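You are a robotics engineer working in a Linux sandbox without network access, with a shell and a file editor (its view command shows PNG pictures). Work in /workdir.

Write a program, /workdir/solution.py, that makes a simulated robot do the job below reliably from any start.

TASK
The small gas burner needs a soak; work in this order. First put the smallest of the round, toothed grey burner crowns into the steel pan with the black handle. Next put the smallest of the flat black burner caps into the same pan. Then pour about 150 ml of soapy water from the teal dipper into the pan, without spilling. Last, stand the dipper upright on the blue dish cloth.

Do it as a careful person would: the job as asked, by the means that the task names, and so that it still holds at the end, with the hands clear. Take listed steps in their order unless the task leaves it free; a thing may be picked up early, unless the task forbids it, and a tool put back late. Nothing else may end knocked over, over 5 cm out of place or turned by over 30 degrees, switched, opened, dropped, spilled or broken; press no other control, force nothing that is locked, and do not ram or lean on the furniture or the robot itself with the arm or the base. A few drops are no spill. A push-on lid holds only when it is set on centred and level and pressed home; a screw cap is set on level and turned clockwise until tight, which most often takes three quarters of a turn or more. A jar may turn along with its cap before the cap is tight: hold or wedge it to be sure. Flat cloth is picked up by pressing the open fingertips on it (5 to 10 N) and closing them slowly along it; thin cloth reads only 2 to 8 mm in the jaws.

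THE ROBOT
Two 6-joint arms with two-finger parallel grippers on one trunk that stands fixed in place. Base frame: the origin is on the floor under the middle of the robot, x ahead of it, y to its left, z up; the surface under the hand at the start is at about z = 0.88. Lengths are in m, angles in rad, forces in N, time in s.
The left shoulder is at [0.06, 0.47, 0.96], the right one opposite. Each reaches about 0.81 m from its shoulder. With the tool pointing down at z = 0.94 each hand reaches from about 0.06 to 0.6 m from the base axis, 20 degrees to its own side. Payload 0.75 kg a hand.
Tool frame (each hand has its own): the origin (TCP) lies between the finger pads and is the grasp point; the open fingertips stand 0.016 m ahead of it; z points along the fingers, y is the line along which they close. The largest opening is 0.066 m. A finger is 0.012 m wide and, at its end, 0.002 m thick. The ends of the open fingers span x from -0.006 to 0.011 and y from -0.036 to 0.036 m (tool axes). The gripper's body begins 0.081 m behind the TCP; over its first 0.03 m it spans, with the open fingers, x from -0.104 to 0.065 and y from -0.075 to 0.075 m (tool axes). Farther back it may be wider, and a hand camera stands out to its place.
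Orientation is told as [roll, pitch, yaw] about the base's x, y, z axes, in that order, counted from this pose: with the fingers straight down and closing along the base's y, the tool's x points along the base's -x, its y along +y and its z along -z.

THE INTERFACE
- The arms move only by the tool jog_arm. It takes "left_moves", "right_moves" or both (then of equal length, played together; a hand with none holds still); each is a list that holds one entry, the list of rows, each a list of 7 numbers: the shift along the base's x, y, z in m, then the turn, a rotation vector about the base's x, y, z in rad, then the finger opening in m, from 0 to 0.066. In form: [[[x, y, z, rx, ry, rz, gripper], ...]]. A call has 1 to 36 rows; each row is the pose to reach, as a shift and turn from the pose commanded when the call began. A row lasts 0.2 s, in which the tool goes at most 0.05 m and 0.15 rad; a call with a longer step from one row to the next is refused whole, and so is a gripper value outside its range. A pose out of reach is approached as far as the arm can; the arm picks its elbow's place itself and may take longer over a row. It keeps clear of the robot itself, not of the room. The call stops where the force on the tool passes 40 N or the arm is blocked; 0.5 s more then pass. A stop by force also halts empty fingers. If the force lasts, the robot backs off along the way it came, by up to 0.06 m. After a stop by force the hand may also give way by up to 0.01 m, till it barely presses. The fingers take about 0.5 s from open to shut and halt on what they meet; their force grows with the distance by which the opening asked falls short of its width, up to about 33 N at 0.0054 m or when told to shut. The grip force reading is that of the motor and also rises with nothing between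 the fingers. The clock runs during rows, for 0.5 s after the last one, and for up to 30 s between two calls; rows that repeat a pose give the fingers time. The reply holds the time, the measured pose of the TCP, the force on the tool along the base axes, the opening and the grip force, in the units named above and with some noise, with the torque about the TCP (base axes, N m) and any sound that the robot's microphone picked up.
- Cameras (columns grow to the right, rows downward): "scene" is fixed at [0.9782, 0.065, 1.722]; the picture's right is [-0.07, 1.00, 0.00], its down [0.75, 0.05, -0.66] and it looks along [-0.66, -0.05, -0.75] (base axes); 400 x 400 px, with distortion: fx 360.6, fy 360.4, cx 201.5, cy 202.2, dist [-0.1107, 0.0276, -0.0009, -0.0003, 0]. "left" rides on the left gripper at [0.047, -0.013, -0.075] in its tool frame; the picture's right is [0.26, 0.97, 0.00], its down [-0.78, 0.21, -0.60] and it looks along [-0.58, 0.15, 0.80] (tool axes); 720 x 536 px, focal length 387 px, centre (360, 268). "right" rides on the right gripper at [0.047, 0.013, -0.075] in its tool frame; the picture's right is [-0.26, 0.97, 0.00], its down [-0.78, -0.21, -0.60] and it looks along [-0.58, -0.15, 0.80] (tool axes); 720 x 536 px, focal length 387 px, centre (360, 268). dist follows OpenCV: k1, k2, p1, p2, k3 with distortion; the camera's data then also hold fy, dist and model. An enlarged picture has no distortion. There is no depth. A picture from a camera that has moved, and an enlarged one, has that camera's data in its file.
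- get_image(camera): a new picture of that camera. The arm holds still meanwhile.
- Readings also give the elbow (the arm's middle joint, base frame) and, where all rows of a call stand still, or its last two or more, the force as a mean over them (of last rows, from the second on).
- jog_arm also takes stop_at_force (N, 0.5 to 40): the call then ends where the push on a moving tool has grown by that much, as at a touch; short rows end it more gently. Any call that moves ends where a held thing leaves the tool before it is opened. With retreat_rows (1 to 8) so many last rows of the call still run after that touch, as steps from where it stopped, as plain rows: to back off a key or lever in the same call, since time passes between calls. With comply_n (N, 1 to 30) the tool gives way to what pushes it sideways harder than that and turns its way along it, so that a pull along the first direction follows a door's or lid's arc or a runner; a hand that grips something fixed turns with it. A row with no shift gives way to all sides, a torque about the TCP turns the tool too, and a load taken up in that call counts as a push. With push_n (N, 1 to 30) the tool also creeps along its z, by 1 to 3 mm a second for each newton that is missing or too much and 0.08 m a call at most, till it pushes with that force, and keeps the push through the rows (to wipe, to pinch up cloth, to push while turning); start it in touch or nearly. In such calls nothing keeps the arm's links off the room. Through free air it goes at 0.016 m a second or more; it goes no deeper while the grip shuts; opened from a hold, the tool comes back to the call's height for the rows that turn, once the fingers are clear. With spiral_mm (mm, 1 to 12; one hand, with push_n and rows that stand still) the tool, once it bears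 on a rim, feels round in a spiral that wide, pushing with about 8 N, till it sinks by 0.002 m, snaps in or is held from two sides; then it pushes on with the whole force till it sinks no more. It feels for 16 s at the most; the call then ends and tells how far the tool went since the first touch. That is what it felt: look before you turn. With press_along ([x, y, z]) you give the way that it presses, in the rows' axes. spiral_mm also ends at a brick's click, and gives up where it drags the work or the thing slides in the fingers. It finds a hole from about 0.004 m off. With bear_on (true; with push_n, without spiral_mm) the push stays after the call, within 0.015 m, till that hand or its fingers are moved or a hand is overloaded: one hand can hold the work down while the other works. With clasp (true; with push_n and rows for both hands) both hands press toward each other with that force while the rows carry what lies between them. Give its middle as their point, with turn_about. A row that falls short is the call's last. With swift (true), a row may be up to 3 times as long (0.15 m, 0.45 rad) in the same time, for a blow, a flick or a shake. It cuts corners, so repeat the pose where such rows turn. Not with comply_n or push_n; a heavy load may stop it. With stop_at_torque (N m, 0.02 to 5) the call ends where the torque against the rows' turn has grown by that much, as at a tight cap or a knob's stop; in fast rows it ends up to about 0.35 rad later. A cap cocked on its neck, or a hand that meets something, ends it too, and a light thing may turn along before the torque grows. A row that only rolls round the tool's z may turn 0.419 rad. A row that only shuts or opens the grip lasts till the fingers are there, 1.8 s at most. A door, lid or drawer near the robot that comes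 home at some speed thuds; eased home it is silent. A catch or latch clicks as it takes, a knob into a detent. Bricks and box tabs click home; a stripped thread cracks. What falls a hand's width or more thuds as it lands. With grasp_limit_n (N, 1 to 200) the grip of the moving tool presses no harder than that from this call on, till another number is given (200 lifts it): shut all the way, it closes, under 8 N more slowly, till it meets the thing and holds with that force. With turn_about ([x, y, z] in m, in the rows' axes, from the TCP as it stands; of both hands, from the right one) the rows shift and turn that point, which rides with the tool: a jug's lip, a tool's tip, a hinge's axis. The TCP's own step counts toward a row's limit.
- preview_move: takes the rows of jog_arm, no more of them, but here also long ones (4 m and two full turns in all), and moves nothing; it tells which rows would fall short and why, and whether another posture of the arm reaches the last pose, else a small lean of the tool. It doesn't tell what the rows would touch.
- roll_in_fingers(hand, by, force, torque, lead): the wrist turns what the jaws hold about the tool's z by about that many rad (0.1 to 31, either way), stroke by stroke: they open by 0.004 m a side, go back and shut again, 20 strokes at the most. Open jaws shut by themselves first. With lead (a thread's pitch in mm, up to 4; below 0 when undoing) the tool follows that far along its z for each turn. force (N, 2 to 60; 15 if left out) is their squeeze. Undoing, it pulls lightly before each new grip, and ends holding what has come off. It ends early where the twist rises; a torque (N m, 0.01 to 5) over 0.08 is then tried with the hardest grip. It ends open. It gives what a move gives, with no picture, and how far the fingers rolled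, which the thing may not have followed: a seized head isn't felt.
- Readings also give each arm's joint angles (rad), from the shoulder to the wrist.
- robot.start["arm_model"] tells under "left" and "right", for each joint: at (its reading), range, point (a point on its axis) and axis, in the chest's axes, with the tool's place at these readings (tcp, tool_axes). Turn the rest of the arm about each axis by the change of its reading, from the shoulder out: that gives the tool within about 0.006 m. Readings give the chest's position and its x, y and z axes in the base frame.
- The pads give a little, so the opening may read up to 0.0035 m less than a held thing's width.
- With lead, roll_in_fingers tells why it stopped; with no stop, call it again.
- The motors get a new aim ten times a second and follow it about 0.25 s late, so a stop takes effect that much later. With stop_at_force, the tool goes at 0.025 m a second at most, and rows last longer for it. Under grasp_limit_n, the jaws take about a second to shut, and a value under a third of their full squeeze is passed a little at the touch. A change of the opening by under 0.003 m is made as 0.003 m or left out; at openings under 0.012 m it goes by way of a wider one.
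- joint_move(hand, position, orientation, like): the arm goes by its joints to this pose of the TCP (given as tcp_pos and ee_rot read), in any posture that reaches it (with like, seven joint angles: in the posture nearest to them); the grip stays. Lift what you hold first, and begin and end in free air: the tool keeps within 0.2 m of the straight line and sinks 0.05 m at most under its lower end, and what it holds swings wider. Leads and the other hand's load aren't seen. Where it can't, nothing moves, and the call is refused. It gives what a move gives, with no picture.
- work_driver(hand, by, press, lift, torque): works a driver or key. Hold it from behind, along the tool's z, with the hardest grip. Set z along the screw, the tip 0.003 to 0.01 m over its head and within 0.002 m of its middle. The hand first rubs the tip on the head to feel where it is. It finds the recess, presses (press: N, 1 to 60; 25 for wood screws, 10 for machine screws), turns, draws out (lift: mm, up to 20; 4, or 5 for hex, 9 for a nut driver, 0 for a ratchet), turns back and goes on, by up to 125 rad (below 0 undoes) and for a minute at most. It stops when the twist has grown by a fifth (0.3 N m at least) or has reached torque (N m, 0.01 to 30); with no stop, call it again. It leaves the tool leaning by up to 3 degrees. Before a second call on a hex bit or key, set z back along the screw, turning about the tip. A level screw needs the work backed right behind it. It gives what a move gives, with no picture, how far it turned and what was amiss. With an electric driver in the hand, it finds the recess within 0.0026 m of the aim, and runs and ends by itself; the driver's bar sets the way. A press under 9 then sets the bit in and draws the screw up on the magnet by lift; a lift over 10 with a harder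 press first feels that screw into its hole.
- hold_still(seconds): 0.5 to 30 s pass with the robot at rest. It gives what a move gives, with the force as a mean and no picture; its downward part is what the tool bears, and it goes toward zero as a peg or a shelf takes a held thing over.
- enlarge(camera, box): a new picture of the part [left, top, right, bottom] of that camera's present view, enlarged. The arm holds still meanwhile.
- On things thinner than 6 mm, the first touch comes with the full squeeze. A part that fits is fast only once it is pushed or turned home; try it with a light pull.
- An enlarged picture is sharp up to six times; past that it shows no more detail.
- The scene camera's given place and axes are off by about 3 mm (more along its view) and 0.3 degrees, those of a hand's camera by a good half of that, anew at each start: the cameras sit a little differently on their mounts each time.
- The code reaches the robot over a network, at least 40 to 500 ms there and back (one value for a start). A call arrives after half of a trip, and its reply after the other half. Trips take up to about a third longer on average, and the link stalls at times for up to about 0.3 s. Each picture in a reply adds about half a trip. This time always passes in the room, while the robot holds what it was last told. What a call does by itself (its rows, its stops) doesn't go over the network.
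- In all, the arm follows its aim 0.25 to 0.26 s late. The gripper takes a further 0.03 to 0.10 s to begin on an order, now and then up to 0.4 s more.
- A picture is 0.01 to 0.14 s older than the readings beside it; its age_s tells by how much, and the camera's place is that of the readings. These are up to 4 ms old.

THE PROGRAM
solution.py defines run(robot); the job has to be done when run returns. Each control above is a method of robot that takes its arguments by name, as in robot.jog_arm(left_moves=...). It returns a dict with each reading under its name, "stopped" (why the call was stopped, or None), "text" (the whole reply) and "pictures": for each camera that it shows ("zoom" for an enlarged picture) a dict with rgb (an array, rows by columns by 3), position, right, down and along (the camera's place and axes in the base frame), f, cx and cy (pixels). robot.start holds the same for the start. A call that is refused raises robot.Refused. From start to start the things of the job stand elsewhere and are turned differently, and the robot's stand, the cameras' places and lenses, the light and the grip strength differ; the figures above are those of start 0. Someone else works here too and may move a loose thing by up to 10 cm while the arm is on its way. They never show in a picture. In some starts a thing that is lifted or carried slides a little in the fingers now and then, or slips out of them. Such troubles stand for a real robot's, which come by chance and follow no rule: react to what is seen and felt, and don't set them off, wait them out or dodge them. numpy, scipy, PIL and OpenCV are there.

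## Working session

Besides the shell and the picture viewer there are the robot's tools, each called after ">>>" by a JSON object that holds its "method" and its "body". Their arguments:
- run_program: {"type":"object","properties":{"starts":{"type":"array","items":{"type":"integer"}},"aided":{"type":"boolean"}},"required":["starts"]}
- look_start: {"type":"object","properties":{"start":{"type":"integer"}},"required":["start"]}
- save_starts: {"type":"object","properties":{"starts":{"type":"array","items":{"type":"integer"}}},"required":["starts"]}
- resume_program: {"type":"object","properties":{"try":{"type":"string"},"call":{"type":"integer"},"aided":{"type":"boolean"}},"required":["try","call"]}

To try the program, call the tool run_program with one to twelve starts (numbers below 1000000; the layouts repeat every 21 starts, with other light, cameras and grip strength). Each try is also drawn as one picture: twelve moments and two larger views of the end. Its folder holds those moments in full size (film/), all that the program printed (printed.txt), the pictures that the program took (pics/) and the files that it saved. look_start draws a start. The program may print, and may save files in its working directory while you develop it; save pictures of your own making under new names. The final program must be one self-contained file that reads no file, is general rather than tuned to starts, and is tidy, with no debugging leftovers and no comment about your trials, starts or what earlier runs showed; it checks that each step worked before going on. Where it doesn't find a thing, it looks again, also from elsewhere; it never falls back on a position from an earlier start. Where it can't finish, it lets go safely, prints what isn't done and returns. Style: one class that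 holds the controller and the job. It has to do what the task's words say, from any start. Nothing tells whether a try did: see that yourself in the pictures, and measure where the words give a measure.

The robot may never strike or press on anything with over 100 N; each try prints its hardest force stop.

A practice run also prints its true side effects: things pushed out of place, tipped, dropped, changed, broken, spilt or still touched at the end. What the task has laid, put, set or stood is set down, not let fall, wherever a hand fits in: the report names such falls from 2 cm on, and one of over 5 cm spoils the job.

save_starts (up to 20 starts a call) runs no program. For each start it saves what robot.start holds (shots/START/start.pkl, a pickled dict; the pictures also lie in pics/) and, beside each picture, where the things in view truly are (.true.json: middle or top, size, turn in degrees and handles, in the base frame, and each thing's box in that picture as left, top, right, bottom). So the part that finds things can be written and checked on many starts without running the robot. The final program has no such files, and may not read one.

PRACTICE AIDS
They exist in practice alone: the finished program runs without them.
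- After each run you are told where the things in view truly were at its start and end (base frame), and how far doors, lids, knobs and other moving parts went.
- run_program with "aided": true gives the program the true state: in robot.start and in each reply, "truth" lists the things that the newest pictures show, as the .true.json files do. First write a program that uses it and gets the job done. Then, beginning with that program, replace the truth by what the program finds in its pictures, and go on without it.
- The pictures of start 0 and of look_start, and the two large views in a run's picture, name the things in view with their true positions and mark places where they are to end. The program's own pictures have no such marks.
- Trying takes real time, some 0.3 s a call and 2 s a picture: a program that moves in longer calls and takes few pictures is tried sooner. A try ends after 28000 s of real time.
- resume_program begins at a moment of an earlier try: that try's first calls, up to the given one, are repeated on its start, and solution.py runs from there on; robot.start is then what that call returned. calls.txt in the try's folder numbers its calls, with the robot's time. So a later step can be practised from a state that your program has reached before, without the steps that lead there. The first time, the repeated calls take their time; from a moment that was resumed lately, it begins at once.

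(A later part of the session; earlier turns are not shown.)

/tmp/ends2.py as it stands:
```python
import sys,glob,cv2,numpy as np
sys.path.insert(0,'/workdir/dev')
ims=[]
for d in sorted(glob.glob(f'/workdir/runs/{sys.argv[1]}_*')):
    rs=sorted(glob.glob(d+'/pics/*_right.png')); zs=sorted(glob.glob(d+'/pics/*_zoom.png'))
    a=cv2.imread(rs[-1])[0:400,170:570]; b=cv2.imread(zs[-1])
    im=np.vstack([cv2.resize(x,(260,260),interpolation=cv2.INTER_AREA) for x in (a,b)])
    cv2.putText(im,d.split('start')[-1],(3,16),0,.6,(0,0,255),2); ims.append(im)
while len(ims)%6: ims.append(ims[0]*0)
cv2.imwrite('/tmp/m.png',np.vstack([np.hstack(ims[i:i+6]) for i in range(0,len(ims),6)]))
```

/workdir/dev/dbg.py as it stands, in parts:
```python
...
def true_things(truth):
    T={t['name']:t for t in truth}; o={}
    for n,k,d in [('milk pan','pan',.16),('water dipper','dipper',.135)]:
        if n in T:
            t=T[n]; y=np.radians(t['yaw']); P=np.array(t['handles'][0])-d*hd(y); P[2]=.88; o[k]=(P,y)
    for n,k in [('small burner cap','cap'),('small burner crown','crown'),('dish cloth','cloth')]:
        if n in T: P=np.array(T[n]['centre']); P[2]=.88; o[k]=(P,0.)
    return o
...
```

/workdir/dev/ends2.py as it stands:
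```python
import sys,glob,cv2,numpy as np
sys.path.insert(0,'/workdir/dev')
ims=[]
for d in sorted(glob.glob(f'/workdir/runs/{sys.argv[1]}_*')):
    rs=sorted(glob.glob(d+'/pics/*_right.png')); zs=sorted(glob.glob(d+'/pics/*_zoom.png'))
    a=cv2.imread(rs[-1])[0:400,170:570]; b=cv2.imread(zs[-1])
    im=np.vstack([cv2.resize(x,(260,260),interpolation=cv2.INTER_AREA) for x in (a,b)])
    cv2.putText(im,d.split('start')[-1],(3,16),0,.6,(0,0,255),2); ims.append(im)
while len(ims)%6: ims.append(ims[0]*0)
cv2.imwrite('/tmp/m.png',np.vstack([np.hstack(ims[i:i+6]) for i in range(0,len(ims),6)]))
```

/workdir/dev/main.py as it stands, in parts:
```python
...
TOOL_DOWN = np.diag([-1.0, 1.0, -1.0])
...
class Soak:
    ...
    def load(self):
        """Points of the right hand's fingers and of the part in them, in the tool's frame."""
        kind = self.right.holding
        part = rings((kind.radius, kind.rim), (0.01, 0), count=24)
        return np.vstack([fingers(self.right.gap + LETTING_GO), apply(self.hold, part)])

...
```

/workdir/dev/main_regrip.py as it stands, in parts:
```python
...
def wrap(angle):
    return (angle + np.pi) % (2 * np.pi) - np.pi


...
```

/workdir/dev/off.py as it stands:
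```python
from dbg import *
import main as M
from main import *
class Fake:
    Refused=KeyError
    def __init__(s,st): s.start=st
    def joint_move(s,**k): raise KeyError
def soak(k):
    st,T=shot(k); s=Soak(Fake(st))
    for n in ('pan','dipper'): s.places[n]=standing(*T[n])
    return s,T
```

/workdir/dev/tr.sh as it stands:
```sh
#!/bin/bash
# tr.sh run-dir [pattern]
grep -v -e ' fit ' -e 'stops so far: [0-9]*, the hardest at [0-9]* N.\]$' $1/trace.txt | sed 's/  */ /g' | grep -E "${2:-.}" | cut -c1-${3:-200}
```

>>> {"method": "run_program", "body": {"starts": [236,237,238,239,240,241,242,243,244,245,246,247]}}

```text
start 236: the program ran to its end; ended at 351 s after 183 calls; force stops 0; side effects: none; picture: runs/053_start236/film.png
truly, at the start (base frame, m): small burner crown middle [0.282, -0.1, 0.89], turned 178.0 degrees; milk pan middle [0.515, -0.064, 0.929], turned 0.0 degrees; small burner cap middle [0.402, -0.304, 0.882], turned -47.0 degrees; water dipper middle [0.316, 0.274, 0.925], turned 77.0 degrees; dish cloth middle [0.628, 0.113, 0.881], its own corners [[0.521, 0.209, 0.881], [0.529, 0.013, 0.881], [0.728, 0.02, 0.881], [0.72, 0.217, 0.881]], 100% lying open; washing up bowl middle [0.685, 0.505, 0.955], turned 0.0 degrees
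truly, at the end (base frame, m): small burner crown middle [0.441, -0.06, 0.897], turned -102.0 degrees; milk pan middle [0.515, -0.064, 0.929], turned 0.0 degrees; water dipper middle [0.577, 0.149, 0.926], turned 151.0 degrees; dish cloth middle [0.628, 0.112, 0.881], its own corners [[0.523, 0.209, 0.881], [0.529, 0.013, 0.881], [0.728, 0.019, 0.881], [0.72, 0.216, 0.881]], 100% lying open; wok burner ring middle [0.615, -0.528, 0.883], turned -90.0 degrees
truly, parts that move: top drawer slides from 0 (shut) to 475 (open) mm: 0 at the start, 0 to 0 on the way, 0 at the end
Done; about 152 ml were poured.

start 237: the program ran to its end; ended at 451 s after 204 calls; force stops 0; side effects: none; picture: runs/053_start237/film.png
truly, at the start (base frame, m): small burner crown middle [0.343, -0.082, 0.89], turned -143.0 degrees; milk pan middle [0.515, 0.037, 0.929], turned 0.0 degrees; small burner cap middle [0.479, -0.231, 0.882], turned 126.0 degrees; water dipper middle [0.347, 0.298, 0.925], turned -11.0 degrees; dish cloth middle [0.628, 0.213, 0.881], its own corners [[0.521, 0.31, 0.881], [0.529, 0.113, 0.881], [0.728, 0.12, 0.881], [0.72, 0.317, 0.881]], 100% lying open; wok burner ring middle [0.615, -0.428, 0.883], turned -90.0 degrees
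truly, at the end (base frame, m): milk pan middle [0.511, 0.034, 0.929], turned 5.0 degrees; water dipper middle [0.576, 0.252, 0.926], turned 152.0 degrees; dish cloth middle [0.627, 0.213, 0.881], its own corners [[0.521, 0.31, 0.881], [0.529, 0.113, 0.881], [0.728, 0.12, 0.881], [0.72, 0.317, 0.881]], 100% lying open; wok burner ring middle [0.615, -0.428, 0.883], turned -90.0 degrees
truly, parts that move: top drawer slides from 0 (shut) to 475 (open) mm: 0 at the start, 0 to 0 on the way, 0 at the end; cleaning cupboard door turns from 0 (shut) to 108 (open) degrees: 0 at the start, 0 to 0 on the way, 0 at the end
Done; about 154 ml were poured.

start 238: the program ran to its end; ended at 325 s after 173 calls; force stops 0; side effects: none; picture: runs/053_start238/film.png
truly, at the start (base frame, m): small burner crown middle [0.27, -0.095, 0.89], turned -129.0 degrees; milk pan middle [0.515, -0.014, 0.929], turned 0.0 degrees; small burner cap middle [0.417, -0.239, 0.882], turned -70.0 degrees; water dipper middle [0.361, 0.408, 0.925], turned 92.0 degrees; dish cloth middle [0.628, 0.163, 0.881], its own corners [[0.521, 0.259, 0.881], [0.529, 0.063, 0.881], [0.728, 0.07, 0.881], [0.72, 0.267, 0.881]], 100% lying open
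truly, at the end (base frame, m): small burner crown middle [0.443, -0.004, 0.897], turned 6.0 degrees; milk pan middle [0.515, -0.013, 0.929], turned -1.0 degrees; water dipper middle [0.576, 0.2, 0.926], turned 150.0 degrees; dish cloth middle [0.628, 0.162, 0.881], its own corners [[0.523, 0.259, 0.881], [0.529, 0.063, 0.881], [0.728, 0.069, 0.881], [0.72, 0.266, 0.881]], 100% lying open; wok burner ring middle [0.615, -0.478, 0.883], turned -90.0 degrees
truly, parts that move: top drawer slides from 0 (shut) to 475 (open) mm: 0 at the start, 0 to 0 on the way, 0 at the end
Done; about 155 ml were poured.

start 239: the program ran to its end; ended at 410 s after 207 calls; force stops 0; side effects: none; picture: runs/053_start239/film.png
truly, at the start (base frame, m): small burner crown middle [0.444, -0.205, 0.89], turned -164.0 degrees; milk pan middle [0.515, -0.064, 0.929], turned 0.0 degrees; small burner cap middle [0.489, -0.292, 0.882], turned 93.0 degrees; water dipper middle [0.383, 0.244, 0.925], turned 110.0 degrees; dish cloth middle [0.628, 0.113, 0.881], its own corners [[0.521, 0.209, 0.881], [0.529, 0.013, 0.881], [0.728, 0.02, 0.881], [0.72, 0.217, 0.881]], 100% lying open; washing up bowl middle [0.685, 0.505, 0.955], turned 0.0 degrees
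truly, at the end (base frame, m): small burner crown middle [0.441, -0.057, 0.897], turned 134.0 degrees; milk pan middle [0.515, -0.064, 0.929], turned 0.0 degrees; water dipper middle [0.576, 0.152, 0.926], turned 151.0 degrees; dish cloth middle [0.628, 0.112, 0.881], its own corners [[0.523, 0.208, 0.881], [0.529, 0.012, 0.881], [0.728, 0.019, 0.881], [0.719, 0.215, 0.881]], 100% lying open; wok burner ring middle [0.615, -0.528, 0.883], turned -90.0 degrees
truly, parts that move: top drawer slides from 0 (shut) to 475 (open) mm: 0 at the start, 0 to 0 on the way, 0 at the end
Trying again: the cap has slid to its rounded edge.
Done; about 154 ml were poured.

start 240: the program ran to its end; ended at 333 s after 176 calls; force stops 0; side effects: none; picture: runs/053_start240/film.png
truly, at the start (base frame, m): small burner crown middle [0.306, -0.136, 0.89], turned 51.0 degrees; milk pan middle [0.515, -0.063, 0.929], turned 0.0 degrees; small burner cap middle [0.442, -0.204, 0.882], turned 135.0 degrees; water dipper middle [0.351, 0.172, 0.925], turned 173.0 degrees; dish cloth middle [0.628, 0.113, 0.881], its own corners [[0.521, 0.21, 0.881], [0.529, 0.013, 0.881], [0.728, 0.02, 0.881], [0.72, 0.217, 0.881]], 100% lying open; washing up bowl middle [0.685, 0.505, 0.955], turned 0.0 degrees
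truly, at the end (base frame, m): small burner crown middle [0.439, -0.06, 0.897], turned 100.0 degrees; milk pan middle [0.515, -0.063, 0.929], turned 0.0 degrees; small burner cap middle [0.467, -0.041, 0.896], turned 47.0 degrees; water dipper middle [0.592, 0.161, 0.926], turned 135.0 degrees; dish cloth middle [0.632, 0.112, 0.881], its own corners [[0.534, 0.216, 0.881], [0.528, 0.019, 0.881], [0.725, 0.016, 0.881], [0.732, 0.207, 0.881]], 100% lying open; wok burner ring middle [0.615, -0.528, 0.883], turned -90.0 degrees
truly, parts that move: top drawer slides from 0 (shut) to 475 (open) mm: 0 at the start, 0 to 0 on the way, 0 at the end
Done; about 156 ml were poured.

start 241: the program ran to its end; ended at 351 s after 188 calls; force stops 0; side effects: none; picture: runs/053_start241/film.png
truly, at the start (base frame, m): small burner crown middle [0.321, -0.123, 0.89], turned -122.0 degrees; milk pan middle [0.515, -0.063, 0.929], turned 0.0 degrees; small burner cap middle [0.334, -0.273, 0.882], turned -5.0 degrees; water dipper middle [0.333, 0.126, 0.925], turned 180.0 degrees; dish cloth middle [0.628, 0.113, 0.881], its own corners [[0.521, 0.21, 0.881], [0.529, 0.013, 0.881], [0.728, 0.02, 0.881], [0.72, 0.217, 0.881]], 100% lying open
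truly, at the end (base frame, m): small burner crown middle [0.435, -0.066, 0.897], turned -80.0 degrees; milk pan middle [0.515, -0.063, 0.929], turned 0.0 degrees; water dipper middle [0.579, 0.152, 0.926], turned 148.0 degrees; dish cloth middle [0.628, 0.113, 0.881], its own corners [[0.521, 0.209, 0.881], [0.529, 0.013, 0.881], [0.728, 0.02, 0.881], [0.72, 0.217, 0.881]], 100% lying open; wok burner ring middle [0.615, -0.528, 0.883], turned -90.0 degrees
truly, parts that move: top drawer slides from 0 (shut) to 475 (open) mm: 0 at the start, 0 to 0 on the way, 0 at the end
Trying again: the cap is not where it was.
Done; about 141 ml were poured.

start 242: the program ran to its end; ended at 357 s after 178 calls; force stops 0; side effects: none; picture: runs/053_start242/film.png
truly, at the start (base frame, m): small burner crown middle [0.36, -0.315, 0.89], turned -149.0 degrees; milk pan middle [0.515, -0.063, 0.929], turned 0.0 degrees; small burner cap middle [0.48, -0.354, 0.882], turned 19.0 degrees; water dipper middle [0.34, 0.224, 0.925], turned -123.0 degrees; dish cloth middle [0.628, 0.113, 0.881], its own corners [[0.521, 0.21, 0.881], [0.529, 0.013, 0.881], [0.728, 0.02, 0.881], [0.72, 0.217, 0.881]], 100% lying open; washing up bowl middle [0.685, 0.505, 0.955], turned 0.0 degrees
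truly, at the end (base frame, m): small burner crown middle [0.441, -0.059, 0.897], turned 61.0 degrees; milk pan middle [0.515, -0.064, 0.929], turned 0.0 degrees; water dipper middle [0.578, 0.157, 0.926], turned 148.0 degrees; dish cloth middle [0.628, 0.113, 0.881], its own corners [[0.523, 0.21, 0.881], [0.529, 0.013, 0.881], [0.728, 0.019, 0.881], [0.72, 0.217, 0.881]], 100% lying open; wok burner ring middle [0.615, -0.528, 0.883], turned -90.0 degrees
truly, parts that move: top drawer slides from 0 (shut) to 475 (open) mm: 0 at the start, 0 to 0 on the way, 0 at the end
Done; about 150 ml were poured.

start 243: the program ran to its end; ended at 436 s after 226 calls; force stops 0; side effects: cap small was dropped, not set down; small burner cap was let fall 7 cm into its place; picture: runs/053_start243/film.png
truly, at the start (base frame, m): small burner crown middle [0.303, -0.32, 0.89], turned -33.0 degrees; milk pan middle [0.354, -0.121, 0.929], turned -151.0 degrees; small burner cap middle [0.492, -0.328, 0.882], turned 0.0 degrees; water dipper middle [0.383, 0.194, 0.925], turned 110.0 degrees; dish cloth middle [0.628, 0.063, 0.881], its own corners [[0.521, 0.159, 0.881], [0.529, -0.037, 0.881], [0.728, -0.03, 0.881], [0.72, 0.167, 0.881]], 100% lying open; washing up bowl middle [0.685, 0.455, 0.955], turned 0.0 degrees
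truly, at the end (base frame, m): milk pan middle [0.354, -0.121, 0.929], turned -151.0 degrees; water dipper middle [0.572, 0.102, 0.926], turned 152.0 degrees; dish cloth middle [0.628, 0.063, 0.881], its own corners [[0.521, 0.159, 0.881], [0.529, -0.037, 0.881], [0.728, -0.03, 0.881], [0.72, 0.167, 0.881]], 100% lying open; wok burner ring middle [0.615, -0.578, 0.883], turned -90.0 degrees
truly, parts that move: cleaning cupboard door turns from 0 (shut) to 108 (open) degrees: 0 at the start, 0 to 0 on the way, 0 at the end; top drawer slides from 0 (shut) to 475 (open) mm: 0 at the start, 0 to 0 on the way, 0 at the end; second drawer slides from 0 (shut) to 475 (open) mm: 0 at the start, 0 to 0 on the way, 0 at the end
Trying again: the cap has slid to its rounded edge.
Trying again: the cap slipped out of the hand.
Trying again: the dipper slid in the hand.
Done; about 138 ml were poured.

start 244: the program ran to its end; ended at 365 s after 188 calls; force stops 0; side effects: none; picture: runs/053_start244/film.png
truly, at the start (base frame, m): small burner crown middle [0.356, -0.269, 0.89], turned -80.0 degrees; milk pan middle [0.515, -0.064, 0.929], turned 0.0 degrees; small burner cap middle [0.464, -0.287, 0.882], turned -53.0 degrees; water dipper middle [0.351, 0.2, 0.925], turned 22.0 degrees; dish cloth middle [0.628, 0.113, 0.881], its own corners [[0.521, 0.209, 0.881], [0.529, 0.013, 0.881], [0.728, 0.02, 0.881], [0.72, 0.217, 0.881]], 100% lying open; washing up bowl middle [0.685, 0.505, 0.955], turned 0.0 degrees
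truly, at the end (base frame, m): small burner crown middle [0.444, -0.061, 0.897], turned 144.0 degrees; milk pan middle [0.515, -0.064, 0.929], turned 0.0 degrees; water dipper middle [0.576, 0.153, 0.926], turned 150.0 degrees; dish cloth middle [0.628, 0.113, 0.881], its own corners [[0.521, 0.209, 0.881], [0.529, 0.013, 0.881], [0.728, 0.02, 0.881], [0.72, 0.217, 0.881]], 100% lying open; wok burner ring middle [0.615, -0.528, 0.883], turned -90.0 degrees
truly, parts that move: top drawer slides from 0 (shut) to 475 (open) mm: 0 at the start, 0 to 0 on the way, 0 at the end
Trying again: the crown is not where it was.
Done; about 164 ml were poured.

start 245: the program ran to its end; ended at 338 s after 175 calls; force stops 0; side effects: none; picture: runs/053_start245/film.png
truly, at the start (base frame, m): small burner crown middle [0.266, -0.103, 0.89], turned 168.0 degrees; milk pan middle [0.515, -0.064, 0.929], turned 0.0 degrees; small burner cap middle [0.414, -0.257, 0.882], turned -132.0 degrees; water dipper middle [0.346, 0.332, 0.925], turned 77.0 degrees; dish cloth middle [0.628, 0.113, 0.881], its own corners [[0.521, 0.209, 0.881], [0.529, 0.013, 0.881], [0.728, 0.02, 0.881], [0.72, 0.217, 0.881]], 100% lying open
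truly, at the end (base frame, m): small burner crown middle [0.44, -0.063, 0.897], turned -39.0 degrees; milk pan middle [0.515, -0.064, 0.929], turned 0.0 degrees; water dipper middle [0.576, 0.152, 0.926], turned 152.0 degrees; dish cloth middle [0.628, 0.113, 0.881], its own corners [[0.521, 0.209, 0.881], [0.53, 0.013, 0.881], [0.728, 0.02, 0.881], [0.72, 0.217, 0.881]], 100% lying open; wok burner ring middle [0.615, -0.528, 0.883], turned -90.0 degrees
truly, parts that move: top drawer slides from 0 (shut) to 475 (open) mm: 0 at the start, 0 to 0 on the way, 0 at the end
Done; about 138 ml were poured.

start 246: the program ran to its end; ended at 410 s after 219 calls; force stops 0; side effects: none; picture: runs/053_start246/film.png
truly, at the start (base frame, m): small burner crown middle [0.31, -0.102, 0.89], turned -139.0 degrees; milk pan middle [0.515, 0.036, 0.929], turned 0.0 degrees; small burner cap middle [0.396, -0.192, 0.882], turned 18.0 degrees; water dipper middle [0.361, 0.264, 0.925], turned 174.0 degrees; dish cloth middle [0.628, 0.213, 0.881], its own corners [[0.521, 0.309, 0.881], [0.529, 0.113, 0.881], [0.728, 0.12, 0.881], [0.72, 0.317, 0.881]], 100% lying open
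truly, at the end (base frame, m): small burner crown middle [0.456, 0.048, 0.897], turned -42.0 degrees; milk pan middle [0.515, 0.036, 0.929], turned 1.0 degrees; small burner cap middle [0.432, 0.072, 0.896], turned -16.0 degrees; water dipper middle [0.576, 0.251, 0.926], turned 149.0 degrees; dish cloth middle [0.629, 0.213, 0.881], its own corners [[0.523, 0.31, 0.881], [0.53, 0.114, 0.881], [0.728, 0.119, 0.881], [0.721, 0.317, 0.881]], 100% lying open; wok burner ring middle [0.615, -0.428, 0.883], turned -90.0 degrees
truly, parts that move: top drawer slides from 0 (shut) to 475 (open) mm: 0 at the start, 0 to 0 on the way, 0 at the end
Trying again: the cap is not where it was.
Trying again: the fingers missed the cap.
Done; about 156 ml were poured.

start 247: the program ran to its end; ended at 564 s after 254 calls; force stops 0; side effects: cap small was dropped, not set down; small burner cap was let fall 7 cm into its place; picture: runs/053_start247/film.png
truly, at the start (base frame, m): small burner crown middle [0.453, -0.209, 0.89], turned -130.0 degrees; milk pan middle [0.362, 0.016, 0.929], turned 170.0 degrees; small burner cap middle [0.369, -0.238, 0.882], turned -103.0 degrees; water dipper middle [0.352, 0.355, 0.925], turned 74.0 degrees; dish cloth middle [0.628, 0.163, 0.881], its own corners [[0.521, 0.259, 0.881], [0.529, 0.063, 0.881], [0.728, 0.07, 0.881], [0.72, 0.267, 0.881]], 100% lying open
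truly, at the end (base frame, m): small burner crown middle [0.432, -0.005, 0.897], turned 85.0 degrees; milk pan middle [0.359, 0.018, 0.929], turned 168.0 degrees; water dipper middle [0.573, 0.196, 0.926], turned 154.0 degrees; dish cloth middle [0.628, 0.163, 0.881], its own corners [[0.522, 0.259, 0.881], [0.529, 0.063, 0.881], [0.728, 0.07, 0.881], [0.72, 0.267, 0.881]], 100% lying open; wok burner ring middle [0.615, -0.478, 0.883], turned -90.0 degrees
truly, parts that move: top drawer slides from 0 (shut) to 475 (open) mm: 0 at the start, 0 to 0 on the way, 0 at the end
Trying again: the cap slipped out of the hand.
Trying again: the cap slipped out of the hand.
Trying again: the cap slipped out of the hand.
Done; about 155 ml were poured.
```

```bash
cd /workdir/dev; grep -n "PROPPED_TILT =\|DEEPER =" main_regrip.py; grep -l take_deeper ../runs/*/solution.py | cut -d/ -f3 | tr '\n' ' '; echo; for d in $(grep -l take_deeper ../runs/*/solution.py | cut -d/ -f3); do echo $d $(cat ../runs/$d/printed.txt | tr '\n' ' ' | cut -c1-200); done; ./tr.sh ../runs/027_start63 'grip|take_deeper|plan_prop|move' 190 | sed -n 14,34p
```

```text
19:PROPPED_TILT = 1.05
20:DEEPER = 0.012
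027_start58 027_start62 027_start63 027_start67 
027_start58 Trying again: the cap slipped out of the hand. Trying again: the fingers missed the cap. Trying again: the fingers missed the cap. Trying again: the fingers missed the cap. Trying again: the cap is no
027_start62 Trying again: the pan is not where it was. Trying again: the cap slipped out of the hand. Trying again: the cap slipped out of the hand. Trying again: the cap is nowhere to be seen. Trying again: the
027_start63 Trying again: the cap slipped out of the hand.
027_start67 Trying again: the crown is not where it was.
 [49-49 t102 c0.0] grip(right, 0.066) -> None gap 0.0661 F [1.9, 2.7, 0.5] z 1.0019
 [54-54 t117 c0.0] grip(right, 0.066) -> None gap 0.0661 F [17.1, 20.9, 9.4] z 1.0703
 [58-58 t126 c0.0] move(right, <[ 0.3486 -0.1754 1.0026] y165 l21.5>, 0.5, 0.003) -> None miss [ 1.2 0.2 -1. ] [ 0.1 -0. -0.2] F [18.0, 11.9, 3.5] m 0.34
 [60-61 t130 c0.0] move(right, <[ 0.3487 -0.1749 0.9522] y165 l21.5>, 0.5, 0.003) -> None miss [ 0.3 -0.3 -0.6] [ 0.4 0.3 -0. ] F [1.4, 1.5, 4.6] m 0.48
 [63-63 t133 c0.0] move(right, <[ 0.3487 -0.1753 0.9122] y165 l21.5>, 0.5, 0.003) -> None miss [-0.1 -0.7 -0.1] [ 0. 0. -0.1] F [3.9, 1.8, 6.7] m 0.59
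 [65-65 t134 c0.0] move(right, <[ 0.3483 -0.1752 0.9084] y165 l21.5>, 0.3, 0.0012) -> None miss [ 0.7 -0.2 0.6] [-0.3 -0.3 0.3] F [2.0, 0.5, 5.1] m 0.60
 [66-66 t137 c0.0] move(right, <[ 0.3483 -0.1752 0.8924] y165 l21.5>, 0.3) -> None miss [-0.7 1.6 4.1] [0.5 0.2 0.2] F [5.0, 2.6, 13.4] m 0.64
 [67-67 t138 c0.0] grip(right, 0) -> None gap 0.0526 F [-1.0, -0.3, 12.3] z 0.8964
 [68-68 t141] move(right, <[ 0.3481 -0.1741 0.9214] y165 l21.9>, 0.6, None) !! the cap slipped out of the hand
 [69-69 t145 c0.0] move(right, <[ 0.384 -0.1852 1.0044] y164 l22.2>, 0.5) -> None miss [1.4 1.1 3.2] [ 0.1 -0.6 -0.1] F [-19.6, -11.3, -7.6] m 0.25
 [71-71 t152 c0.0] grip(right, 0.066) -> None gap 0.0661 F [8.8, 0.9, 5.2] z 1.1316
 [82-82 t179 c0.0] grip(right, 0.066) -> None gap 0.0661 F [7.9, 10.2, 1.9] z 1.0711
 [88-88 t194 c0.0] move(right, <[ 0.3492 -0.1768 1.0026] y165 l21.5>, 0.5, 0.003) -> None miss [-0.6 -0.5 1.2] [-0. -0.1 0. ] F [-16.1, -10.6, -6.7] m 0.34
 [90-90 t197 c0.0] move(right, <[ 0.349 -0.1762 0.9524] y165 l21.5>, 0.5, 0.003) -> None miss [ 0.3 -0.9 2.7] [ 0.5 -0.5 -0. ] F [1.6, 0.9, 6.1] m 0.49
 [92-92 t200 c0.0] move(right, <[ 0.3496 -0.1757 0.9126] y165 l21.5>, 0.5, 0.003) -> None miss [-1.5 -0.3 -1.1] [-0.1 0.4 -0. ] F [0.6, 0.1, 5.0] m 0.59
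 [94-94 t202 c0.0] move(right, <[ 0.3489 -0.1761 0.9082] y165 l21.5>, 0.3, 0.0012) -> None miss [-0.2 0.6 -0.1] [-0.1 0.3 0.2] F [3.4, 1.7, 6.2] m 0.60
 [95-95 t204 c0.0] move(right, <[ 0.3489 -0.1761 0.8922] y165 l21.5>, 0.3) -> None miss [-0.1 0.1 3.8] [ 0.3 -0.2 0.1] F [12.0, 6.3, 16.9] m 0.65
 [96-96 t205 c0.0] grip(right, 0) -> None gap 0.0524 F [6.0, 2.1, 12.0] z 0.8956
 [97-97 t207 c0.0] move(right, <[ 0.3487 -0.1766 0.9206] y165 l21.5>, 0.6, None) -> None miss [-0.4 -0.3 -7.8] [-0.8 0.3 -0.2] F [-1.3, -0.8, -10.2] m 0.59
 [98-97 t207 c0.0] plan_propping() -> [..] <[ 0.3774 -0.0818 0.9139] y-116 l38.6>
 [100-100 t218 c0.0] move(right, <[ 0.3735 -0.0899 0.9189] y-116 l38.6>, 0.4, 0.002) -> None miss [-0.5 -1.3 -0.3] [ 0.2 0.1 -0.2] F [-10.0, -11.0, 0.6] m 0.90
```

```bash
cd /workdir/dev; python ends2.py 053
```

```text
(no output)
```

View /tmp/m.png

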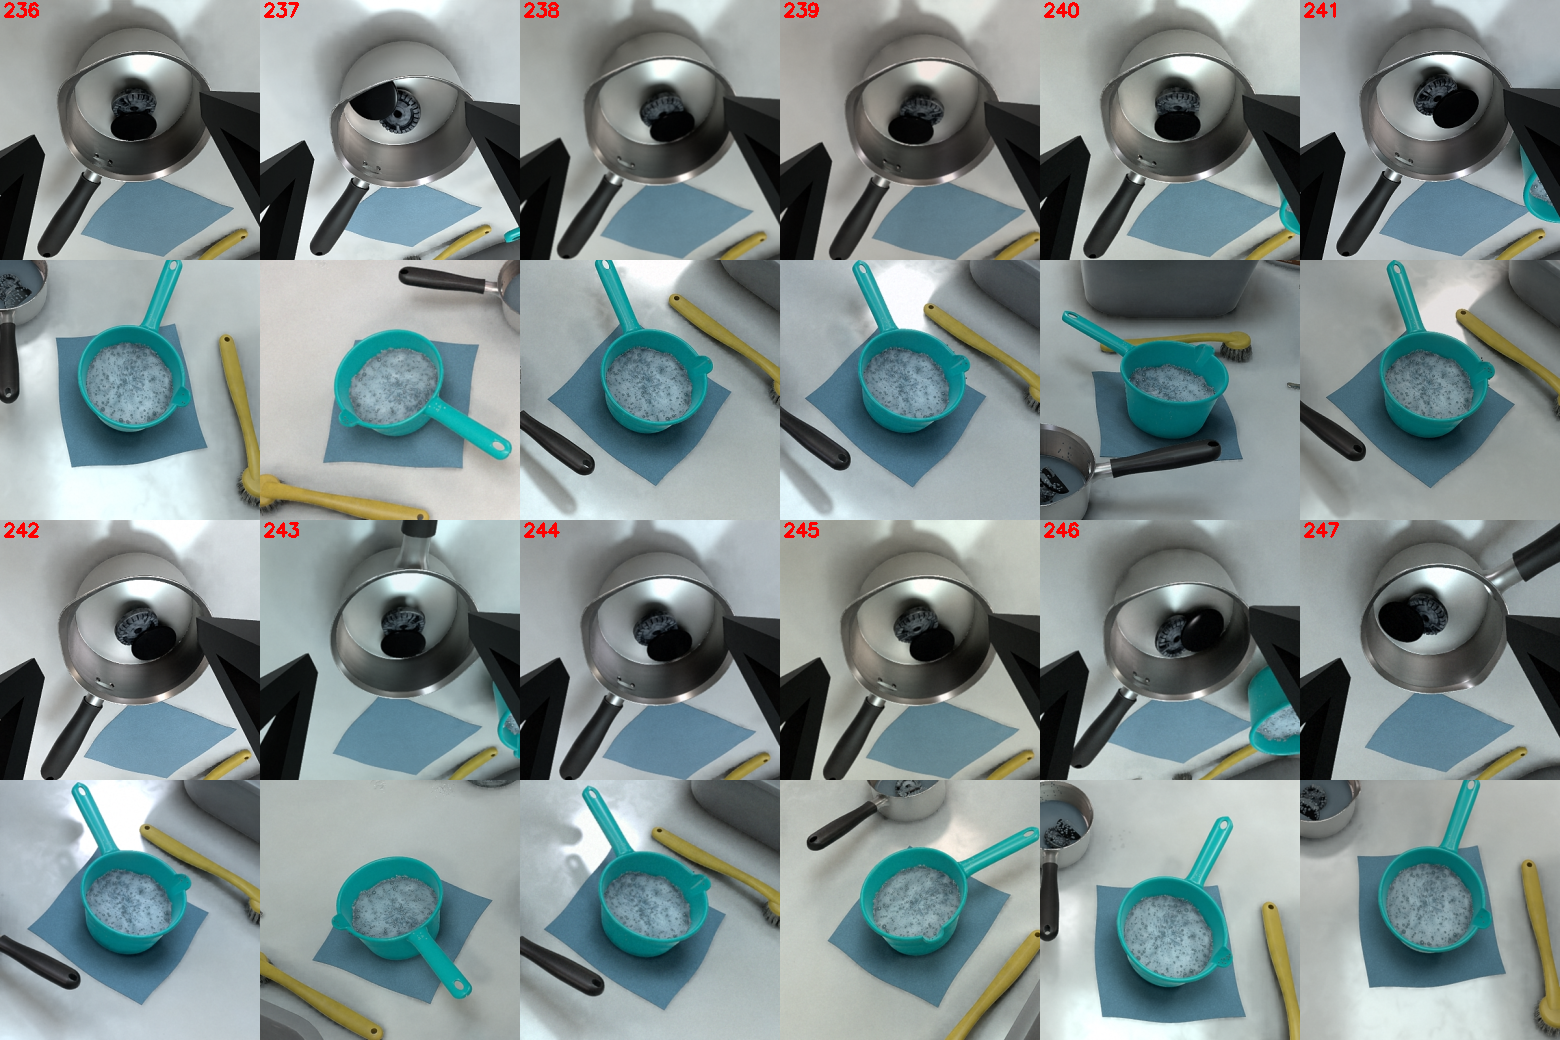

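```bash
cd /workdir/dev; python - <<'E'
from off import *
for r in ('027_start63','027_start67','027_start58'):
    L=pickle.load(open(f'/workdir/runs/{r}/log.pkl','rb')); c=0
    for n,(name,k,o) in enumerate(L):
        T={t['name']:t for t in o.get('truth',[])}
        if name=='jog_arm' and 'small burner cap' in T and T['small burner cap'].get('tilt',0)>35 and c<9:
            t=T['small burner cap']; R=Rotation.from_euler('xyz',o['right_ee_rot']).as_matrix()@TOOL_DOWN; c+=1
            print(r[-2:],n,t['centre'],t['tilt'],'gap',o['right_finger_gap'],'tcp',o['right_tcp_pos'],'rel',((np.array(t['centre'])-o['right_tcp_pos'])@R*1000).round(),'lean',round(np.degrees(np.arccos(-R[2,2]))))
print(T['small burner cap'] if 'small burner cap' in T else t)
E
```

```text
63 98 [0.363, -0.112, 0.933] 60 gap 0.0524 tcp [0.3614, -0.1247, 0.9407] rel [-5.  3. 14.] lean 37
63 100 [0.376, -0.082, 0.908] 60 gap 0.0524 tcp [0.3758, -0.095, 0.9151] rel [-5.  5. 13.] lean 37
63 101 [0.382, -0.073, 0.903] 56 gap 0.0524 tcp [0.381, -0.0864, 0.9125] rel [-4.  4. 15.] lean 37
63 102 [0.381, -0.072, 0.903] 57 gap 0.0524 tcp [0.3808, -0.0848, 0.9125] rel [-3.  5. 15.] lean 37
63 103 [0.381, -0.071, 0.903] 56 gap 0.0524 tcp [0.3812, -0.0848, 0.9122] rel [-4.  6. 15.] lean 37
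63 104 [0.381, -0.071, 0.903] 56 gap 0.0583 tcp [0.3788, -0.0861, 0.9067] rel [-9.  4. 12.] lean 36
63 105 [0.381, -0.071, 0.903] 56 gap 0.0583 tcp [0.3802, -0.0822, 0.8992] rel [-11.   4.   3.] lean 37
63 108 [0.381, -0.071, 0.903] 56 gap 0.0511 tcp [0.3818, -0.0821, 0.8992] rel [-10.   6.   3.] lean 37
63 109 [0.363, -0.115, 0.94] 56 gap 0.0511 tcp [0.3628, -0.1259, 0.9353] rel [-11.   5.   2.] lean 37
67 80 [0.39, -0.153, 0.935] 61 gap 0.0525 tcp [0.3873, -0.1626, 0.9442] rel [-2.  0. 13.] lean 39
67 82 [0.4, -0.119, 0.908] 61 gap 0.0525 tcp [0.3967, -0.1287, 0.9183] rel [-2. -0. 14.] lean 39
67 83 [0.404, -0.111, 0.904] 60 gap 0.0525 tcp [0.4013, -0.1209, 0.9143] rel [-2.  0. 14.] lean 39
67 84 [0.404, -0.111, 0.904] 59 gap 0.0585 tcp [0.4011, -0.1218, 0.9136] rel [-3.  0. 14.] lean 38
67 85 [0.404, -0.111, 0.904] 59 gap 0.0585 tcp [0.4024, -0.1134, 0.905] rel [-2. -1.  3.] lean 39
67 86 [0.404, -0.111, 0.904] 59 gap 0.0585 tcp [0.4005, -0.1172, 0.9005] rel [-8. -1.  2.] lean 39
67 87 [0.404, -0.111, 0.904] 59 gap 0.0585 tcp [0.4029, -0.1168, 0.904] rel [-5.  1.  4.] lean 39
67 90 [0.405, -0.111, 0.905] 60 gap 0.0517 tcp [0.4039, -0.1161, 0.9058] rel [-4.  1.  4.] lean 39
67 91 [0.387, -0.158, 0.937] 59 gap 0.0517 tcp [0.3859, -0.163, 0.9371] rel [-4.  1.  3.] lean 39
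58 72 [0.373, -0.115, 0.933] 60 gap 0.0525 tcp [0.3737, -0.1312, 0.9464] rel [-1.  8. 19.] lean 41
58 74 [0.388, -0.083, 0.908] 61 gap 0.0525 tcp [0.39, -0.0997, 0.922] rel [-1.  9. 20.] lean 41
58 75 [0.393, -0.075, 0.904] 60 gap 0.0525 tcp [0.3959, -0.0914, 0.9179] rel [-0. 10. 19.] lean 40
58 76 [0.392, -0.074, 0.904] 60 gap 0.0525 tcp [0.3949, -0.0908, 0.9179] rel [-1. 10. 20.] lean 40
58 77 [0.392, -0.074, 0.904] 57 gap 0.0525 tcp [0.3945, -0.091, 0.9171] rel [-1. 10. 19.] lean 40
58 84 [0.359, -0.11, 0.928] 58 gap 0.0511 tcp [0.3724, -0.1325, 0.9405] rel [22. -4. 19.] lean 40
58 120 [0.351, -0.107, 0.926] 59 gap 0.0525 tcp [0.3497, -0.123, 0.9377] rel [-3.  9. 17.] lean 37
58 122 [0.371, -0.073, 0.908] 60 gap 0.0525 tcp [0.3704, -0.0897, 0.9194] rel [-3. 10. 17.] lean 38
58 123 [0.378, -0.066, 0.904] 60 gap 0.0525 tcp [0.3786, -0.0826, 0.9158] rel [-2. 11. 17.] lean 38
{'name': 'small burner cap', 'centre': [0.456, 0.047, 0.91], 'size': [0.054, 0.054, 0.005], 'yaw': -38.0, 'tilt': 66, 'foot_top_z': [0.877, 0.944]}
```

```bash
cd /workdir/dev; python - <<'E'
from off import *
for r,rng in (('027_start58',list(range(74,85))+list(range(122,131))),('027_start62',None)):
    L=pickle.load(open(f'/workdir/runs/{r}/log.pkl','rb')); c=0; on=0
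    for n,(name,k,o) in enumerate(L):
        T={t['name']:t for t in o.get('truth',[])}
        if name!='jog_arm' or 'small burner cap' not in T: continue
        t=T['small burner cap']
        if rng is None and t.get('tilt',0)>45: on=3
        if (n in rng if rng else on>0 and c<22):
            on-=1; c+=1
            R=Rotation.from_euler('xyz',o['right_ee_rot']).as_matrix()@TOOL_DOWN; P=true_things(o['truth']).get('pan',[np.zeros(3)])[0]
            d=(np.array(t['centre'])-P)[:2]; ax=-R[:2,2]/norm(R[:2,2])
            print(r[-2:],n,t['centre'],t.get('tilt'),'gap',o['right_finger_gap'],'rel',((np.array(t['centre'])-o['right_tcp_pos'])@R*1000).round(),'lean',round(np.degrees(np.arccos(-R[2,2]))),'dist',round(norm(d)*1e3),'skew',round(np.degrees(wrap(np.arctan2(d[1],d[0])-np.arctan2(ax[1],ax[0])))))
E
grep -n "outside" main_regrip.py | head -3
```

```text
58 74 [0.388, -0.083, 0.908] 61 gap 0.0525 rel [-1.  9. 20.] lean 41 dist 93 skew -1
58 75 [0.393, -0.075, 0.904] 60 gap 0.0525 rel [-0. 10. 19.] lean 40 dist 83 skew -1
58 76 [0.392, -0.074, 0.904] 60 gap 0.0525 rel [-1. 10. 20.] lean 40 dist 83 skew -2
58 77 [0.392, -0.074, 0.904] 57 gap 0.0525 rel [-1. 10. 19.] lean 40 dist 83 skew -2
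58 78 [0.388, -0.082, 0.882] 0 gap 0.0588 rel [11.  5. 27.] lean 39 dist 92 skew -3
58 79 [0.388, -0.082, 0.882] 0 gap 0.0588 rel [15. 10. 19.] lean 40 dist 92 skew -1
58 82 [0.389, -0.081, 0.883] 0 gap 0.0511 rel [15.  9. 18.] lean 40 dist 90 skew -1
58 83 [0.364, -0.128, 0.913] 0 gap 0.0511 rel [16.  7. 19.] lean 40 dist 144 skew -2
58 84 [0.359, -0.11, 0.928] 58 gap 0.0511 rel [22. -4. 19.] lean 40 dist 131 skew -8
58 122 [0.371, -0.073, 0.908] 60 gap 0.0525 rel [-3. 10. 17.] lean 38 dist 94 skew -2
58 123 [0.378, -0.066, 0.904] 60 gap 0.0525 rel [-2. 11. 17.] lean 38 dist 84 skew -2
58 124 [0.378, -0.065, 0.904] 60 gap 0.0525 rel [-2. 11. 18.] lean 38 dist 83 skew -3
58 125 [0.378, -0.065, 0.904] 60 gap 0.0525 rel [-3. 11. 17.] lean 38 dist 83 skew -2
58 126 [0.372, -0.069, 0.882] 0 gap 0.0585 rel [ 8.  9. 27.] lean 37 dist 90 skew -3
58 127 [0.373, -0.069, 0.882] 0 gap 0.0588 rel [12. 13. 20.] lean 38 dist 90 skew -3
58 128 [0.373, -0.068, 0.882] 0 gap 0.0585 rel [12. 14. 19.] lean 38 dist 89 skew -3
62 67 [0.389, -0.204, 0.928] 60 gap 0.0522 rel [11. 18. 31.] lean 45 dist 124 skew 3
62 69 [0.395, -0.168, 0.908] 60 gap 0.0522 rel [10. 19. 32.] lean 45 dist 87 skew 3
62 70 [0.396, -0.16, 0.904] 59 gap 0.0522 rel [ 9. 19. 31.] lean 45 dist 83 skew 3
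62 71 [0.396, -0.158, 0.904] 57 gap 0.0522 rel [ 9. 20. 31.] lean 45 dist 82 skew 2
62 72 [0.396, -0.158, 0.904] 56 gap 0.0581 rel [ 7. 20. 29.] lean 45 dist 85 skew 2
62 73 [0.396, -0.158, 0.904] 56 gap 0.0581 rel [ 1. 19. 19.] lean 44 dist 85 skew 3
62 76 [0.394, -0.158, 0.903] 56 gap 0.051 rel [ 1. 20. 19.] lean 44 dist 86 skew 1
62 77 [0.39, -0.207, 0.94] 56 gap 0.051 rel [ 3. 18. 19.] lean 45 dist 135 skew 3
62 78 [0.385, -0.21, 0.936] 51 gap 0.051 rel [-13.  21.  19.] lean 45 dist 138 skew 1
62 80 [0.395, -0.21, 0.936] 53 gap 0.051 rel [11.  9. 20.] lean 45 dist 137 skew 5
62 81 [0.399, -0.217, 0.935] 34 gap 0.051 rel [  2. -17.  19.] lean 45 dist 144 skew 8
62 82 [0.403, -0.219, 0.899] 4 gap 0.051 rel [-15.  -7.  14.] lean 30 dist 145 skew -24
62 132 [0.391, -0.198, 0.928] 60 gap 0.0523 rel [11. 17. 31.] lean 46 dist 126 skew 2
62 134 [0.396, -0.163, 0.908] 60 gap 0.0525 rel [ 9. 19. 31.] lean 45 dist 90 skew 3
62 135 [0.398, -0.155, 0.904] 60 gap 0.0523 rel [ 9. 20. 31.] lean 44 dist 82 skew 4
62 136 [0.399, -0.153, 0.904] 58 gap 0.0523 rel [ 8. 19. 30.] lean 44 dist 84 skew 4
62 137 [0.399, -0.153, 0.904] 58 gap 0.0582 rel [ 9. 19. 28.] lean 45 dist 84 skew 4
62 138 [0.398, -0.153, 0.904] 58 gap 0.0582 rel [-1. 18. 20.] lean 44 dist 84 skew 3
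62 139 [0.398, -0.153, 0.904] 58 gap 0.0582 rel [ 2. 20. 19.] lean 44 dist 84 skew 3
62 142 [0.399, -0.153, 0.904] 58 gap 0.0515 rel [ 3. 20. 19.] lean 44 dist 84 skew 4
62 143 [0.391, -0.201, 0.939] 57 gap 0.0509 rel [ 3. 18. 19.] lean 45 dist 132 skew 3
62 144 [0.404, -0.216, 0.933] 32 gap 0.049 rel [ -3. -15.  16.] lean 43 dist 146 skew 11
354:PAN = Record(name='pan', radius=0.068, height=0.071, top=0.072, inside=0.064, outside=0.0655, floor=0.004,
841:        """How far the right hand and its part stay from the things, whether they are outside the pan or in it."""
869:        tilted[:3, 3] = -PAN.outside - 0.002 - cap[:, 0].max(), 0, -cap[:, 2].min()
```

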